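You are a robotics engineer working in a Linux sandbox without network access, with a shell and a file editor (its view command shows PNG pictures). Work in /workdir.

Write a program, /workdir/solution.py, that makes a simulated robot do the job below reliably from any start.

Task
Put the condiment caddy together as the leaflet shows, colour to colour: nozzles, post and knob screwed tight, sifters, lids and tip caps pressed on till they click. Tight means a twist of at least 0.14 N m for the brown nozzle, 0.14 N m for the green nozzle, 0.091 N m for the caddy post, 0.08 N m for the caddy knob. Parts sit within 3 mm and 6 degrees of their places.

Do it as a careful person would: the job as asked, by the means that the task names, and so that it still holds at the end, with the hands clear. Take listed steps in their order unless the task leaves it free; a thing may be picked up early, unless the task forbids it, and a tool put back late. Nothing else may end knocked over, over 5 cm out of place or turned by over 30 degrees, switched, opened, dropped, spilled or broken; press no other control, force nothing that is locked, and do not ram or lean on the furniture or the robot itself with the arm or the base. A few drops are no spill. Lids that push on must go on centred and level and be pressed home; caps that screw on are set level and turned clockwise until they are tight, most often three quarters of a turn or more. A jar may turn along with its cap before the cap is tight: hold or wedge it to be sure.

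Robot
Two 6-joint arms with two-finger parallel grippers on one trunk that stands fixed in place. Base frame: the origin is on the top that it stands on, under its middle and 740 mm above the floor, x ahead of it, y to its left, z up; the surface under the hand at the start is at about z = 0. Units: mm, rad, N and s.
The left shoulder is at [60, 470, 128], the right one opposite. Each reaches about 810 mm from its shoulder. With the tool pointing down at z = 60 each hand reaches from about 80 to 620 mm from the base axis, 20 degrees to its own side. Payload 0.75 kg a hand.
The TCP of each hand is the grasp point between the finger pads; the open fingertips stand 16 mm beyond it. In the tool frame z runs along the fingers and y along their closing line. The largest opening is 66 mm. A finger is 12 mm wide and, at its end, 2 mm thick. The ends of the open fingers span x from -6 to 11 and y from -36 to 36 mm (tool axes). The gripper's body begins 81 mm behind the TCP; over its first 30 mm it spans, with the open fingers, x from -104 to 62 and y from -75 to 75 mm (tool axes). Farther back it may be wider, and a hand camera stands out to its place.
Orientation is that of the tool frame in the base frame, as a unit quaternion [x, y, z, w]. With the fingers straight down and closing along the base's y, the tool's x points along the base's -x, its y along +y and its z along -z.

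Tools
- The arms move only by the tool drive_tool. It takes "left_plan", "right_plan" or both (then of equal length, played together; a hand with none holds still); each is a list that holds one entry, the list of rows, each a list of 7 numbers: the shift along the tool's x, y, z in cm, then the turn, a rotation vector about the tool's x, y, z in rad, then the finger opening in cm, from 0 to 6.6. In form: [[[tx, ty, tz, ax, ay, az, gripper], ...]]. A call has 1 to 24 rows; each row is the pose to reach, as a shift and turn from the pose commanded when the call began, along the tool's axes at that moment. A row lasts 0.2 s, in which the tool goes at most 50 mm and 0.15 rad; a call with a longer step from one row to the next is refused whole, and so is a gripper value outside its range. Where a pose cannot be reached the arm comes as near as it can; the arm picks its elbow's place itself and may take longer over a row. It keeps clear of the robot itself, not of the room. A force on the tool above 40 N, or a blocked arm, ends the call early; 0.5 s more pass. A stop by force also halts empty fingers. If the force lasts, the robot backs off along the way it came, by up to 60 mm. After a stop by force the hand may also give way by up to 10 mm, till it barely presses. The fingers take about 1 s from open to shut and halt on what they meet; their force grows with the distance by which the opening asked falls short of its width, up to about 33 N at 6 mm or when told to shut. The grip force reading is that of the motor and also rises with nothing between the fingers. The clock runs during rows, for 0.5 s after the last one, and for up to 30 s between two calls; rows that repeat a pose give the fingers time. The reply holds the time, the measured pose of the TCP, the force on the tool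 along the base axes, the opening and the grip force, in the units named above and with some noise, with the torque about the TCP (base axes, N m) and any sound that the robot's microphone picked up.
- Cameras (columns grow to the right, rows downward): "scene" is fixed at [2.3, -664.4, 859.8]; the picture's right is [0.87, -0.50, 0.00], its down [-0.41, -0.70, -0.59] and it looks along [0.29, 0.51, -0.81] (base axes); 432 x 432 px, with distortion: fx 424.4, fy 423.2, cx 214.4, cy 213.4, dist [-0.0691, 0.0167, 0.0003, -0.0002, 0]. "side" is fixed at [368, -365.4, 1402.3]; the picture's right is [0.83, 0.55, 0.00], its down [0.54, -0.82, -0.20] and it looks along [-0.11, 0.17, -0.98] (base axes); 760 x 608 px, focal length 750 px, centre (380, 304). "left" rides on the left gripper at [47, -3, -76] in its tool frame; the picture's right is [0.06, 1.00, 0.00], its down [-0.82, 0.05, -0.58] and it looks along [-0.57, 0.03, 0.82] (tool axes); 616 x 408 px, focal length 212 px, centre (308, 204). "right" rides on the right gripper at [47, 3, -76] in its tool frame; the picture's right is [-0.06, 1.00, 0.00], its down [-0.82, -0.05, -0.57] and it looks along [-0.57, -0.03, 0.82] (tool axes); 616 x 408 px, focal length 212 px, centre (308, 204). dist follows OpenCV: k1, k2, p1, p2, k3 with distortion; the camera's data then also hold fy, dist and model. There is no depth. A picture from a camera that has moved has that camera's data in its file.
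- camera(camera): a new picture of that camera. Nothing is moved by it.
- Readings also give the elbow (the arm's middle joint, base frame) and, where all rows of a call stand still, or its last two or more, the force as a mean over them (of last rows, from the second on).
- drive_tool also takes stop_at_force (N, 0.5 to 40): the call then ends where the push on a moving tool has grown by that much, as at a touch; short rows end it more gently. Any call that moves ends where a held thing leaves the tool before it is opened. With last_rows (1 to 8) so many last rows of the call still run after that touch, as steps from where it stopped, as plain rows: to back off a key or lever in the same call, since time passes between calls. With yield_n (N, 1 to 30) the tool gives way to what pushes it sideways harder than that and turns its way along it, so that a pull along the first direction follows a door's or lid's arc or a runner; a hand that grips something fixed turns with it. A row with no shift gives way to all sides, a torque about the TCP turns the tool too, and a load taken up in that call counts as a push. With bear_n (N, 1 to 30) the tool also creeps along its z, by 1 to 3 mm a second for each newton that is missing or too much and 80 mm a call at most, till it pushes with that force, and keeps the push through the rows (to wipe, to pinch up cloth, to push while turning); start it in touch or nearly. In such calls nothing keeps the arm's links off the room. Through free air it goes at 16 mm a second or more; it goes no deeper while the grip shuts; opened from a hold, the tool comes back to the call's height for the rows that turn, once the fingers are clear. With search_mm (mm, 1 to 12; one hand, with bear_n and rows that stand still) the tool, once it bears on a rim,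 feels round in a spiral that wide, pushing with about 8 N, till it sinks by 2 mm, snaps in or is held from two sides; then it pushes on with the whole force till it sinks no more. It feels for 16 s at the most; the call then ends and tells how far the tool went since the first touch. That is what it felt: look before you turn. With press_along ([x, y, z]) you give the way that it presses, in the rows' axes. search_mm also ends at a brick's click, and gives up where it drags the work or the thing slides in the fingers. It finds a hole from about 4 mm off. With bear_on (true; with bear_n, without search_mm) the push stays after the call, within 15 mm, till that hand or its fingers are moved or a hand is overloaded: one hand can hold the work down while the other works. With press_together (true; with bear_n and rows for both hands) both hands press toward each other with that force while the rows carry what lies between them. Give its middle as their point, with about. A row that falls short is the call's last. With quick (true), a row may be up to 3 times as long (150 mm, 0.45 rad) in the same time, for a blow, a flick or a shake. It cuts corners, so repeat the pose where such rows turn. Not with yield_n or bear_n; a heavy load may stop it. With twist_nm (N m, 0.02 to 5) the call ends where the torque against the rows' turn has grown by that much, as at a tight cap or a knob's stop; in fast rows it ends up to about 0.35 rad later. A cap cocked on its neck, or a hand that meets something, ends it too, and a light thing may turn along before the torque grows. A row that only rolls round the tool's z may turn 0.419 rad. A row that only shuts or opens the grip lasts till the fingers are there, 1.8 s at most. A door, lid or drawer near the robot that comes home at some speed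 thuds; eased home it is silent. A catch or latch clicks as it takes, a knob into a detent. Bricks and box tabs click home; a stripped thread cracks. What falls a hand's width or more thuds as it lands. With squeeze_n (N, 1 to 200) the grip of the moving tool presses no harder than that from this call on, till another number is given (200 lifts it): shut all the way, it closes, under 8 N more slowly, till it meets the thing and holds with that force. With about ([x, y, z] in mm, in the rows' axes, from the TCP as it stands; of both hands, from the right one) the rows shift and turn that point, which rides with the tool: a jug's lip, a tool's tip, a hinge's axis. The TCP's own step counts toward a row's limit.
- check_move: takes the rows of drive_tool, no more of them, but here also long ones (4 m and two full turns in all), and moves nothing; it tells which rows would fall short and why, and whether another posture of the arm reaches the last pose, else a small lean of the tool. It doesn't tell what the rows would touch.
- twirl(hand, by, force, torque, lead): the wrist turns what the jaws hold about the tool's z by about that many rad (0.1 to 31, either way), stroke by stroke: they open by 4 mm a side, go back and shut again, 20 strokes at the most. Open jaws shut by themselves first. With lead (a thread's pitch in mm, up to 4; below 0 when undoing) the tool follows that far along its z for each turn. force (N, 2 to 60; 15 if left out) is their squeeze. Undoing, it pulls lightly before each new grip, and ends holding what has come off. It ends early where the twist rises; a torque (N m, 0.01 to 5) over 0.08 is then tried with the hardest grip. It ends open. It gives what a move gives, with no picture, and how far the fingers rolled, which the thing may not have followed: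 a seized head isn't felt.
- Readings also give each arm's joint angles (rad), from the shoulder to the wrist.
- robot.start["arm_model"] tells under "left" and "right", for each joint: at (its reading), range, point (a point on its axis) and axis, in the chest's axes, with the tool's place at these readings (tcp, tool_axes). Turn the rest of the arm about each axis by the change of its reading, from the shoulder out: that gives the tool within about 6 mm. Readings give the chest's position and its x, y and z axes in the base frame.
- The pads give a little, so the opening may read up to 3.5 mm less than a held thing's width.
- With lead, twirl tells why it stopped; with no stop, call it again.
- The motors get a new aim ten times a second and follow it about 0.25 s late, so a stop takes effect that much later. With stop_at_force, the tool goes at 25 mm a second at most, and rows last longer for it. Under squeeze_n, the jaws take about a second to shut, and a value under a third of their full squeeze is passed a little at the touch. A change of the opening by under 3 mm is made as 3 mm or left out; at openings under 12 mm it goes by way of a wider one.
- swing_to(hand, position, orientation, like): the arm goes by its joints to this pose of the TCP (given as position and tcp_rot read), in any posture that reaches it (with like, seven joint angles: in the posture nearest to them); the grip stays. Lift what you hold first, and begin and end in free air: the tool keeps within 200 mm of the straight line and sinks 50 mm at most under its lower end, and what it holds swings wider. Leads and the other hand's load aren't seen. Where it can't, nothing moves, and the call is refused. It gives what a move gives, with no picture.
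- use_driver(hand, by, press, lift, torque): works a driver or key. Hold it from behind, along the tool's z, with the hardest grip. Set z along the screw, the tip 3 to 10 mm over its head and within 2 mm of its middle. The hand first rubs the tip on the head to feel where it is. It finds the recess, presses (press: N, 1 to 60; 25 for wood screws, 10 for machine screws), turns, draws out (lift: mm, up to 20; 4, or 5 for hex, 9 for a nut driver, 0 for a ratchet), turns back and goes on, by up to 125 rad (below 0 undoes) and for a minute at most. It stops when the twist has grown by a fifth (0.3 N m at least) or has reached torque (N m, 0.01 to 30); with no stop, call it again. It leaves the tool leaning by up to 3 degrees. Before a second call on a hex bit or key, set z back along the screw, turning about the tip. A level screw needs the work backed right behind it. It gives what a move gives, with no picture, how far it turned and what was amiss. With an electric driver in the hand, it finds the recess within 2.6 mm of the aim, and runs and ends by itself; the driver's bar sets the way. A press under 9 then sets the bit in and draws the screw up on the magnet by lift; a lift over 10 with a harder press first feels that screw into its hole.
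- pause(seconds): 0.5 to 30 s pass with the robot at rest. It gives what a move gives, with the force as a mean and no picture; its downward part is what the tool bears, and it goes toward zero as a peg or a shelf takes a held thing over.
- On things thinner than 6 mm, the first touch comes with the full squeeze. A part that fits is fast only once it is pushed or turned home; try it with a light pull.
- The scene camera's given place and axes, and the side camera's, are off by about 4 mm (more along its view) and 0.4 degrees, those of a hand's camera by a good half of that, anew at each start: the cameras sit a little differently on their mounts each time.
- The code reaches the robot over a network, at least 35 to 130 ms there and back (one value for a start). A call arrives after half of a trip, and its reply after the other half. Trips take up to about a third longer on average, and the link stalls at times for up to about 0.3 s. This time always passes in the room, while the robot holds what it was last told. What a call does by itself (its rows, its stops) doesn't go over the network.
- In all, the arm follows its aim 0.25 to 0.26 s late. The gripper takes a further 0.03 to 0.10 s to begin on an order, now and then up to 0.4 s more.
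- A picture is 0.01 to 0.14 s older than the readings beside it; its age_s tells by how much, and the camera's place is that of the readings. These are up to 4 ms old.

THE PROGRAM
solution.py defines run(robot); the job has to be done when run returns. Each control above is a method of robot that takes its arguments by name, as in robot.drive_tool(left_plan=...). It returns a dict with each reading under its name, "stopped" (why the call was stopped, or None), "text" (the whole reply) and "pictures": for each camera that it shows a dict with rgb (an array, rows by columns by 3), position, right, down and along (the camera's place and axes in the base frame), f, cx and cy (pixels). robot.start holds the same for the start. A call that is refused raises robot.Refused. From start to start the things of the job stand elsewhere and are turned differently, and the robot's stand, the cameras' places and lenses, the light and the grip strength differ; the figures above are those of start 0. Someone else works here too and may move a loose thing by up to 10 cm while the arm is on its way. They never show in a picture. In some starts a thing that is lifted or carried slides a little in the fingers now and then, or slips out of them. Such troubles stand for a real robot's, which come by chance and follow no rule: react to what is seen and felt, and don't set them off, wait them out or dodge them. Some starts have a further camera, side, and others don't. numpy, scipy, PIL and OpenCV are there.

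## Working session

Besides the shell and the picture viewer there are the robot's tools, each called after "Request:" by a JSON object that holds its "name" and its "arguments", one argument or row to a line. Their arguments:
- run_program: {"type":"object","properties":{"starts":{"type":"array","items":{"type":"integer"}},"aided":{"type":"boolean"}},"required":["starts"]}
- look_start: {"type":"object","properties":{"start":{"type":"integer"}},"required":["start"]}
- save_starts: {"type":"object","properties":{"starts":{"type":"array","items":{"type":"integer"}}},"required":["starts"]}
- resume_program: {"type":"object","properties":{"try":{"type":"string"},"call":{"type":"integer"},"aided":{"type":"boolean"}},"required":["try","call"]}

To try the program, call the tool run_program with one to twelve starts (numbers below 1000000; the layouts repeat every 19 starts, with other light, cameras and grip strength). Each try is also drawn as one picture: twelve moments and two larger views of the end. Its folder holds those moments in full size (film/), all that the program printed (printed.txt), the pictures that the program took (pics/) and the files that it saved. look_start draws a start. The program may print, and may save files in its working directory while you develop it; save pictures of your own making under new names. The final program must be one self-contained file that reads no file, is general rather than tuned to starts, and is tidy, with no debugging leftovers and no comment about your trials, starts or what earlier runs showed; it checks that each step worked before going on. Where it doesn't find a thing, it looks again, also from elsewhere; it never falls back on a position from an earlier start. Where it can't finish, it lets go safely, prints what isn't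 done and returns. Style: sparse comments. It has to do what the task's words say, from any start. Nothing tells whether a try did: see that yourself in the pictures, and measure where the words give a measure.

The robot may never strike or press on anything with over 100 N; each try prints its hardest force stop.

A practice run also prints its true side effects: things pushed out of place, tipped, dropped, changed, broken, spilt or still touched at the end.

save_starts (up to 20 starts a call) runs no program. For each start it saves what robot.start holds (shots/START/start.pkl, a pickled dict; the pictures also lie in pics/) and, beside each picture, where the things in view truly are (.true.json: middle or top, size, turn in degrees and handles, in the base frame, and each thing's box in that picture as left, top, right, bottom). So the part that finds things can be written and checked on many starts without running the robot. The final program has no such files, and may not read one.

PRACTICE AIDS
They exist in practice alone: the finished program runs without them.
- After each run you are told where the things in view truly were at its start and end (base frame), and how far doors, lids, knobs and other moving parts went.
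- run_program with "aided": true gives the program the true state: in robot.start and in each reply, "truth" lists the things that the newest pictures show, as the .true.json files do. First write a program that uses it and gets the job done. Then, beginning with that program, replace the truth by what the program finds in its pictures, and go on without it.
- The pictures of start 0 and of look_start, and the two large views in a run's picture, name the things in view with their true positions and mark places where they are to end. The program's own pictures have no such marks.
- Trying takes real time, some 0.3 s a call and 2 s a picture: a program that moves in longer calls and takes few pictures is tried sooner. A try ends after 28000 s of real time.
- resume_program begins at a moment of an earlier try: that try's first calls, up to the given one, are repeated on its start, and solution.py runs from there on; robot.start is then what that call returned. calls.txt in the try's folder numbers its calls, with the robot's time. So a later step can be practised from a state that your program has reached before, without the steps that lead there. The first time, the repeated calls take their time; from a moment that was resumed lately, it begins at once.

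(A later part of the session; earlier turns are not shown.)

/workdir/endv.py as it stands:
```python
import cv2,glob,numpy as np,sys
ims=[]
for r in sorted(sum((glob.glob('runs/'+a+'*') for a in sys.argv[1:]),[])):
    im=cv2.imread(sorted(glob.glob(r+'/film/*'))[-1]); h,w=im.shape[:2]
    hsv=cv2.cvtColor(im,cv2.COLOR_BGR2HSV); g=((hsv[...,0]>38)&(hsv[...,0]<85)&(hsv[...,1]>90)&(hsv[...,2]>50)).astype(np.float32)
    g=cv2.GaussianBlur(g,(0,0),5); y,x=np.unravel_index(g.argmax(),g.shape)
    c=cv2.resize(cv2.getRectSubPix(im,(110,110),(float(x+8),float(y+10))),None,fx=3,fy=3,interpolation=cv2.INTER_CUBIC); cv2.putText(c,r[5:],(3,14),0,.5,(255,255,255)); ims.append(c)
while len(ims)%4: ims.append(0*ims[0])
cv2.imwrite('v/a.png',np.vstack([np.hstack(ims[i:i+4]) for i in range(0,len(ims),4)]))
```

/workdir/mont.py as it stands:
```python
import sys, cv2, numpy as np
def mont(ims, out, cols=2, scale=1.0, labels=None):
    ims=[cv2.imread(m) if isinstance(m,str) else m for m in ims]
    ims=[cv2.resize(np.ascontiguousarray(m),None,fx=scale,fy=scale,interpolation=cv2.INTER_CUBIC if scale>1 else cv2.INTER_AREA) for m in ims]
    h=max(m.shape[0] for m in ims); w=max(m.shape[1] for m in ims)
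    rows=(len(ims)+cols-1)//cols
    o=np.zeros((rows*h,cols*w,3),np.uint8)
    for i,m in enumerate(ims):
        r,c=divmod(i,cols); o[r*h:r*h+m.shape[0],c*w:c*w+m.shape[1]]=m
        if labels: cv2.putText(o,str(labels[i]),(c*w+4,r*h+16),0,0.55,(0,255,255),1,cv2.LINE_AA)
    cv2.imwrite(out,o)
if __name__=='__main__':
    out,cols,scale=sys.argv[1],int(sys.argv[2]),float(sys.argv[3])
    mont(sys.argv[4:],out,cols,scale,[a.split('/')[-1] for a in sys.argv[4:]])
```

View /workdir/v/b.png

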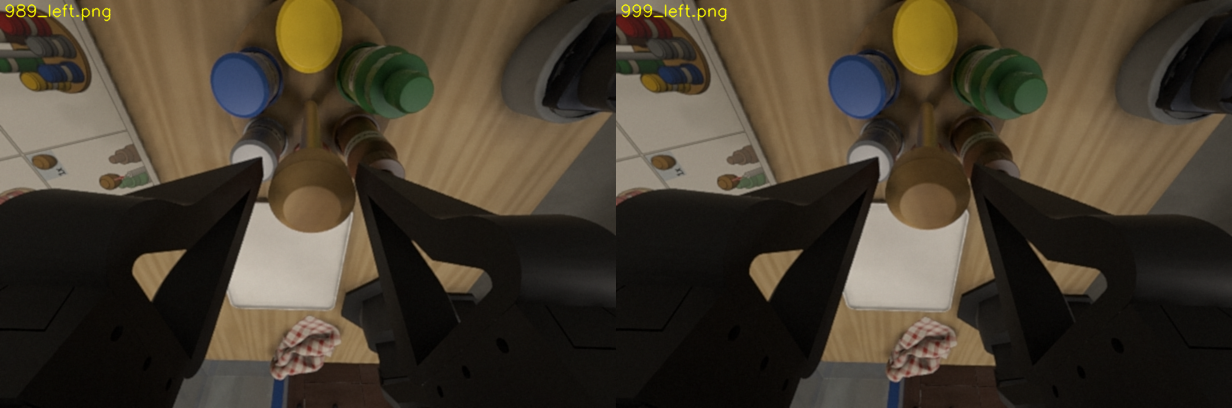

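Request:
{"name": "run_program", "arguments": {
  "starts": [524,564,603,644]
}}

```text
start 524: the program ran to its end; ended at 1264 s after 1034 calls; force stops 0; side effects: none; picture: runs/048_start524/film.png
truly, at the start (base frame, mm): condiment caddy middle [355.0, 50.0, 16.0], turned -90.0 degrees; blue salt shaker middle [428.0, 436.0, 38.0], turned -103.0 degrees; grey pepper shaker middle [424.0, -180.0, 38.0], turned -78.0 degrees; brown soy sauce cruet middle [424.0, -250.0, 59.0], turned -114.0 degrees; red chilli shaker middle [432.0, 312.0, 38.0], turned 177.0 degrees; yellow garlic shaker middle [350.0, -320.0, 38.0], turned -78.0 degrees; green vinegar cruet middle [413.0, 224.0, 59.0], turned -106.0 degrees; blue sifter middle [276.0, -180.0, 11.0], turned 90.0 degrees; blue shaker lid middle [279.0, 298.0, 14.0], turned 89.0 degrees; grey sifter middle [279.0, 368.0, 11.0], turned 89.0 degrees; grey shaker lid middle [350.0, -110.0, 14.0], turned 90.0 degrees; brown nozzle middle [278.0, 228.0, 22.0], turned 89.0 degrees; brown tip cap middle [296.0, -245.0, 13.0], turned -135.0 degrees; red sifter middle [350.0, -250.0, 11.0], turned 90.0 degrees; red shaker lid middle [276.0, -110.0, 14.0], turned 90.0 degrees; yellow sifter middle [353.0, 297.0, 11.0], turned 89.0 degrees
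truly, at the end (base frame, mm): condiment caddy middle [343.0, 61.0, 16.0], turned -86.0 degrees; blue salt shaker middle [290.0, 88.0, 50.0], turned -44.0 degrees; grey pepper shaker middle [293.0, 28.0, 50.0], turned -19.0 degrees; brown soy sauce cruet middle [396.0, 35.0, 71.0], turned -127.0 degrees; red chilli shaker middle [348.0, 2.0, 50.0], turned 177.0 degrees; yellow garlic shaker middle [339.0, 121.0, 50.0], turned -79.0 degrees; green vinegar cruet middle [392.0, 94.0, 71.0], turned 177.0 degrees; blue sifter middle [290.0, 88.0, 81.0], turned 89.0 degrees; blue shaker lid middle [290.0, 88.0, 87.0], turned 134.0 degrees; grey sifter middle [293.0, 28.0, 81.0], turned 88.0 degrees; grey shaker lid middle [293.0, 28.0, 87.0], turned 134.0 degrees; brown nozzle middle [396.0, 35.0, 132.0], turned -71.0 degrees; brown tip cap middle [396.0, 35.0, 142.0], turned -16.0 degrees; red sifter middle [348.0, 2.0, 81.0], turned 104.0 degrees; red shaker lid middle [348.0, 2.0, 87.0], turned 119.0 degrees; yellow sifter middle [339.0, 121.0, 81.0], turned 87.0 degrees
The green nozzle is tight at 0.22 N m.
The brown nozzle is tight at 0.22 N m.
The post is tight at 0.14 N m.
The knob is tight at 0.16 N m.
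The caddy is put together.

start 564: the program ran to its end; ended at 1305 s after 1058 calls; force stops 0; side effects: none; picture: runs/048_start564/film.png
truly, at the start (base frame, mm): condiment caddy middle [373.0, -148.0, 16.0], turned -90.0 degrees; blue salt shaker middle [424.0, 240.0, 38.0], turned -102.0 degrees; grey pepper shaker middle [424.0, -380.0, 38.0], turned -78.0 degrees; brown soy sauce cruet middle [431.0, -458.0, 59.0], turned 112.0 degrees; red chilli shaker middle [415.0, 169.0, 38.0], turned -113.0 degrees; yellow garlic shaker middle [350.0, -520.0, 38.0], turned -78.0 degrees; green vinegar cruet middle [424.0, 100.0, 59.0], turned -66.0 degrees; blue sifter middle [276.0, -380.0, 11.0], turned 90.0 degrees; blue shaker lid middle [291.0, 107.0, 14.0], turned 84.0 degrees; grey sifter middle [347.0, 20.0, 11.0], turned -89.0 degrees; grey shaker lid middle [350.0, -310.0, 14.0], turned 90.0 degrees; brown nozzle middle [322.0, 168.0, 22.0], turned 15.0 degrees; brown tip cap middle [255.0, -423.0, 13.0], turned -96.0 degrees; red sifter middle [350.0, -450.0, 11.0], turned 90.0 degrees; red shaker lid middle [276.0, -310.0, 14.0], turned 90.0 degrees; yellow sifter middle [350.0, 100.0, 11.0], turned 90.0 degrees
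truly, at the end (base frame, mm): condiment caddy middle [372.0, -150.0, 16.0], turned -92.0 degrees; blue salt shaker middle [321.0, -119.0, 50.0], turned -59.0 degrees; grey pepper shaker middle [319.0, -179.0, 50.0], turned -30.0 degrees; brown soy sauce cruet middle [424.0, -182.0, 71.0], turned 97.0 degrees; red chilli shaker middle [371.0, -209.0, 50.0], turned -55.0 degrees; yellow garlic shaker middle [374.0, -91.0, 50.0], turned -75.0 degrees; green vinegar cruet middle [424.0, -122.0, 71.0], turned -143.0 degrees; blue sifter middle [321.0, -119.0, 81.0], turned 73.0 degrees; blue shaker lid middle [321.0, -119.0, 87.0], turned 128.0 degrees; grey sifter middle [319.0, -179.0, 81.0], turned -31.0 degrees; grey shaker lid middle [319.0, -179.0, 87.0], turned 134.0 degrees; brown nozzle middle [424.0, -182.0, 132.0], turned -44.0 degrees; brown tip cap middle [424.0, -182.0, 142.0], turned -60.0 degrees; red sifter middle [371.0, -209.0, 81.0], turned 72.0 degrees; red shaker lid middle [371.0, -209.0, 87.0], turned 119.0 degrees; yellow sifter middle [374.0, -91.0, 81.0], turned 103.0 degrees
The green nozzle is tight at 0.26 N m.
The brown nozzle is tight at 0.22 N m.
The post is tight at 0.18 N m.
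The knob is tight at 0.16 N m.
The caddy is put together.

start 603: the program ran to its end; ended at 1328 s after 1008 calls; force stops 0; side effects: none; picture: runs/048_start603/film.png
truly, at the start (base frame, mm): condiment caddy middle [290.0, 73.0, 16.0], turned -87.0 degrees; blue salt shaker middle [374.0, 440.0, 38.0], turned -102.0 degrees; grey pepper shaker middle [363.0, -176.0, 38.0], turned -128.0 degrees; brown soy sauce cruet middle [374.0, -250.0, 59.0], turned -114.0 degrees; red chilli shaker middle [300.0, 370.0, 38.0], turned -78.0 degrees; yellow garlic shaker middle [300.0, -320.0, 38.0], turned -78.0 degrees; green vinegar cruet middle [378.0, 346.0, 59.0], turned -154.0 degrees; blue sifter middle [226.0, -180.0, 11.0], turned 90.0 degrees; blue shaker lid middle [226.0, 300.0, 14.0], turned 90.0 degrees; grey sifter middle [226.0, 370.0, 11.0], turned 90.0 degrees; grey shaker lid middle [300.0, -110.0, 14.0], turned 90.0 degrees; brown nozzle middle [299.0, 274.0, 22.0], turned -15.0 degrees; brown tip cap middle [226.0, -250.0, 17.0], turned 90.0 degrees; red sifter middle [300.0, -250.0, 11.0], turned 90.0 degrees; red shaker lid middle [226.0, -110.0, 14.0], turned 90.0 degrees; yellow sifter middle [368.0, 229.0, 11.0], turned -101.0 degrees
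truly, at the end (base frame, mm): condiment caddy middle [288.0, 75.0, 16.0], turned -87.0 degrees; blue salt shaker middle [234.0, 103.0, 50.0], turned -42.0 degrees; grey pepper shaker middle [237.0, 42.0, 50.0], turned -68.0 degrees; brown soy sauce cruet middle [341.0, 47.0, 71.0], turned -139.0 degrees; red chilli shaker middle [290.0, 14.0, 50.0], turned -77.0 degrees; yellow garlic shaker middle [286.0, 134.0, 50.0], turned -74.0 degrees; green vinegar cruet middle [338.0, 107.0, 71.0], turned -71.0 degrees; blue sifter middle [234.0, 103.0, 81.0], turned 90.0 degrees; blue shaker lid middle [234.0, 103.0, 87.0], turned 135.0 degrees; grey sifter middle [237.0, 42.0, 81.0], turned 90.0 degrees; grey shaker lid middle [237.0, 42.0, 87.0], turned 134.0 degrees; brown nozzle middle [341.0, 47.0, 132.0], turned 171.0 degrees; brown tip cap middle [341.0, 47.0, 142.0], turned 89.0 degrees; red sifter middle [290.0, 14.0, 81.0], turned 105.0 degrees; red shaker lid middle [290.0, 14.0, 87.0], turned 119.0 degrees; yellow sifter middle [286.0, 134.0, 81.0], turned -101.0 degrees
The green nozzle is tight at 0.22 N m.
The brown nozzle is tight at 0.20 N m.
The post is tight at 0.14 N m.
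The knob is tight at 0.17 N m.
The caddy is put together.

start 644: the program ran to its end; ended at 1334 s after 1035 calls; force stops 0; side effects: none; picture: runs/048_start644/film.png
truly, at the start (base frame, mm): condiment caddy middle [365.0, 9.0, 16.0], turned -96.0 degrees; blue salt shaker middle [424.0, 390.0, 38.0], turned -102.0 degrees; grey pepper shaker middle [424.0, -230.0, 38.0], turned -78.0 degrees; brown soy sauce cruet middle [424.0, -300.0, 59.0], turned -114.0 degrees; red chilli shaker middle [350.0, 320.0, 38.0], turned -78.0 degrees; yellow garlic shaker middle [350.0, -370.0, 38.0], turned -78.0 degrees; green vinegar cruet middle [394.0, 238.0, 59.0], turned -130.0 degrees; blue sifter middle [276.0, -230.0, 11.0], turned 90.0 degrees; blue shaker lid middle [276.0, 250.0, 14.0], turned 90.0 degrees; grey sifter middle [276.0, 320.0, 11.0], turned 90.0 degrees; grey shaker lid middle [350.0, -160.0, 14.0], turned 90.0 degrees; brown nozzle middle [263.0, 158.0, 22.0], turned -115.0 degrees; brown tip cap middle [276.0, -300.0, 17.0], turned 90.0 degrees; red sifter middle [350.0, -300.0, 11.0], turned 90.0 degrees; red shaker lid middle [264.0, -151.0, 14.0], turned 62.0 degrees; yellow sifter middle [399.0, 164.0, 11.0], turned 79.0 degrees
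truly, at the end (base frame, mm): condiment caddy middle [313.0, 24.0, 16.0], turned -104.0 degrees; blue salt shaker middle [269.0, 66.0, 50.0], turned -74.0 degrees; grey pepper shaker middle [255.0, 7.0, 50.0], turned -34.0 degrees; brown soy sauce cruet middle [356.0, -19.0, 71.0], turned -136.0 degrees; red chilli shaker middle [299.0, -34.0, 50.0], turned -79.0 degrees; yellow garlic shaker middle [328.0, 82.0, 50.0], turned -81.0 degrees; green vinegar cruet middle [370.0, 40.0, 71.0], turned 148.0 degrees; blue sifter middle [269.0, 66.0, 81.0], turned 88.0 degrees; blue shaker lid middle [269.0, 66.0, 87.0], turned 104.0 degrees; grey sifter middle [255.0, 7.0, 81.0], turned 90.0 degrees; grey shaker lid middle [255.0, 7.0, 87.0], turned 134.0 degrees; brown nozzle middle [356.0, -19.0, 132.0], turned -48.0 degrees; brown tip cap middle [356.0, -19.0, 142.0], turned 90.0 degrees; red sifter middle [299.0, -34.0, 81.0], turned 74.0 degrees; red shaker lid middle [299.0, -34.0, 87.0], turned -74.0 degrees; yellow sifter middle [328.0, 82.0, 81.0], turned 1.0 degrees
The green nozzle is tight at 0.24 N m.
The brown nozzle is tight at 0.20 N m.
The post is tight at 0.16 N m.
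The knob is tight at 0.15 N m.
The caddy is put together.
```

```bash
cd /workdir && python3 endv.py 048 && python3 mont.py v/b.png 3 0.75 $(for r in 047_start343 046_start304 048_start524 048_start564 048_start603 048_start644; do ls runs/$r/pics/*.png | sort -V | tail -1; done); cmp solution.py runs/048_start644/solution.py && echo same; grep -c -i -E "thud|Setback" runs/04[678]_*/printed.txt | tr '\n' ' '; grep -n -E "open\(|import os|truth|pickle" solution.py
```

```text
same
runs/046_start304/printed.txt:0 runs/046_start309/printed.txt:0 runs/046_start316/printed.txt:0 runs/046_start320/printed.txt:0 runs/047_start343/printed.txt:0 runs/047_start348/printed.txt:0 runs/047_start383/printed.txt:0 runs/047_start406/printed.txt:0 runs/048_start524/printed.txt:0 runs/048_start564/printed.txt:0 runs/048_start603/printed.txt:0 runs/048_start644/printed.txt:0 1400:        # Once more, now that the filter is linearised near the truth.
```

View /workdir/v/a.png

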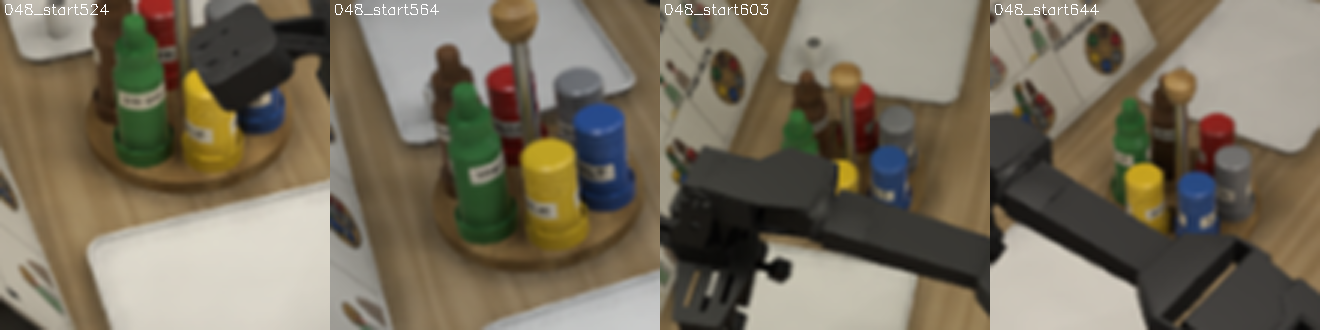

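View /workdir/v/b.png

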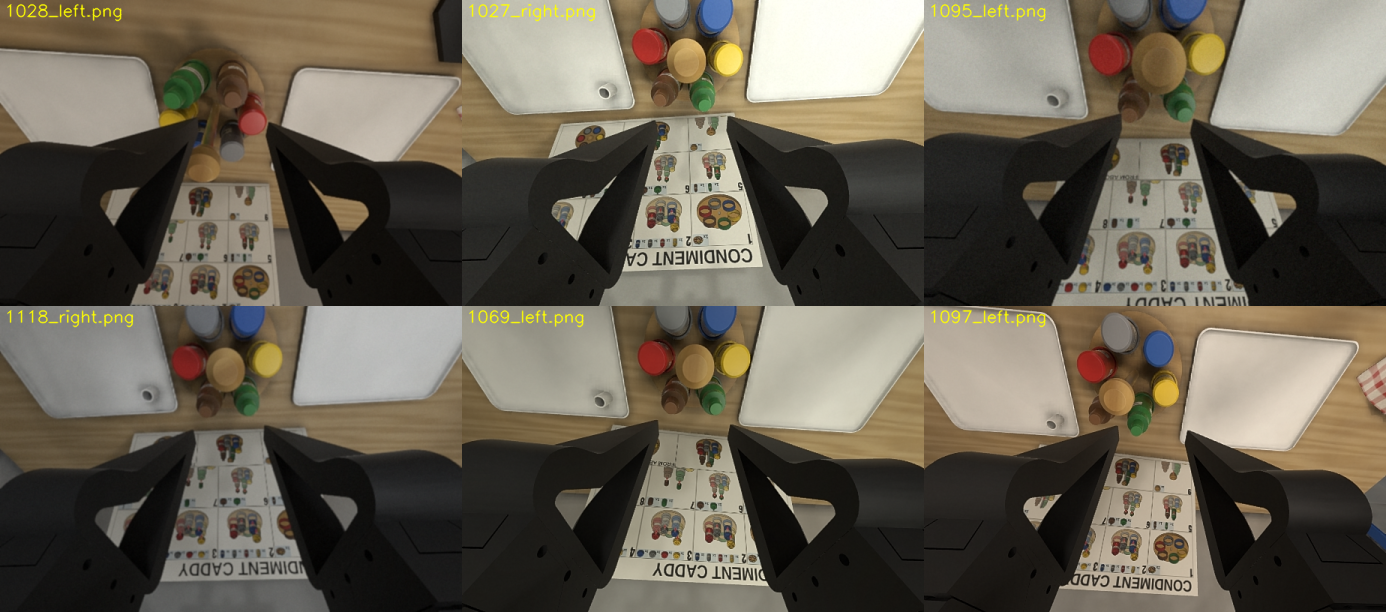

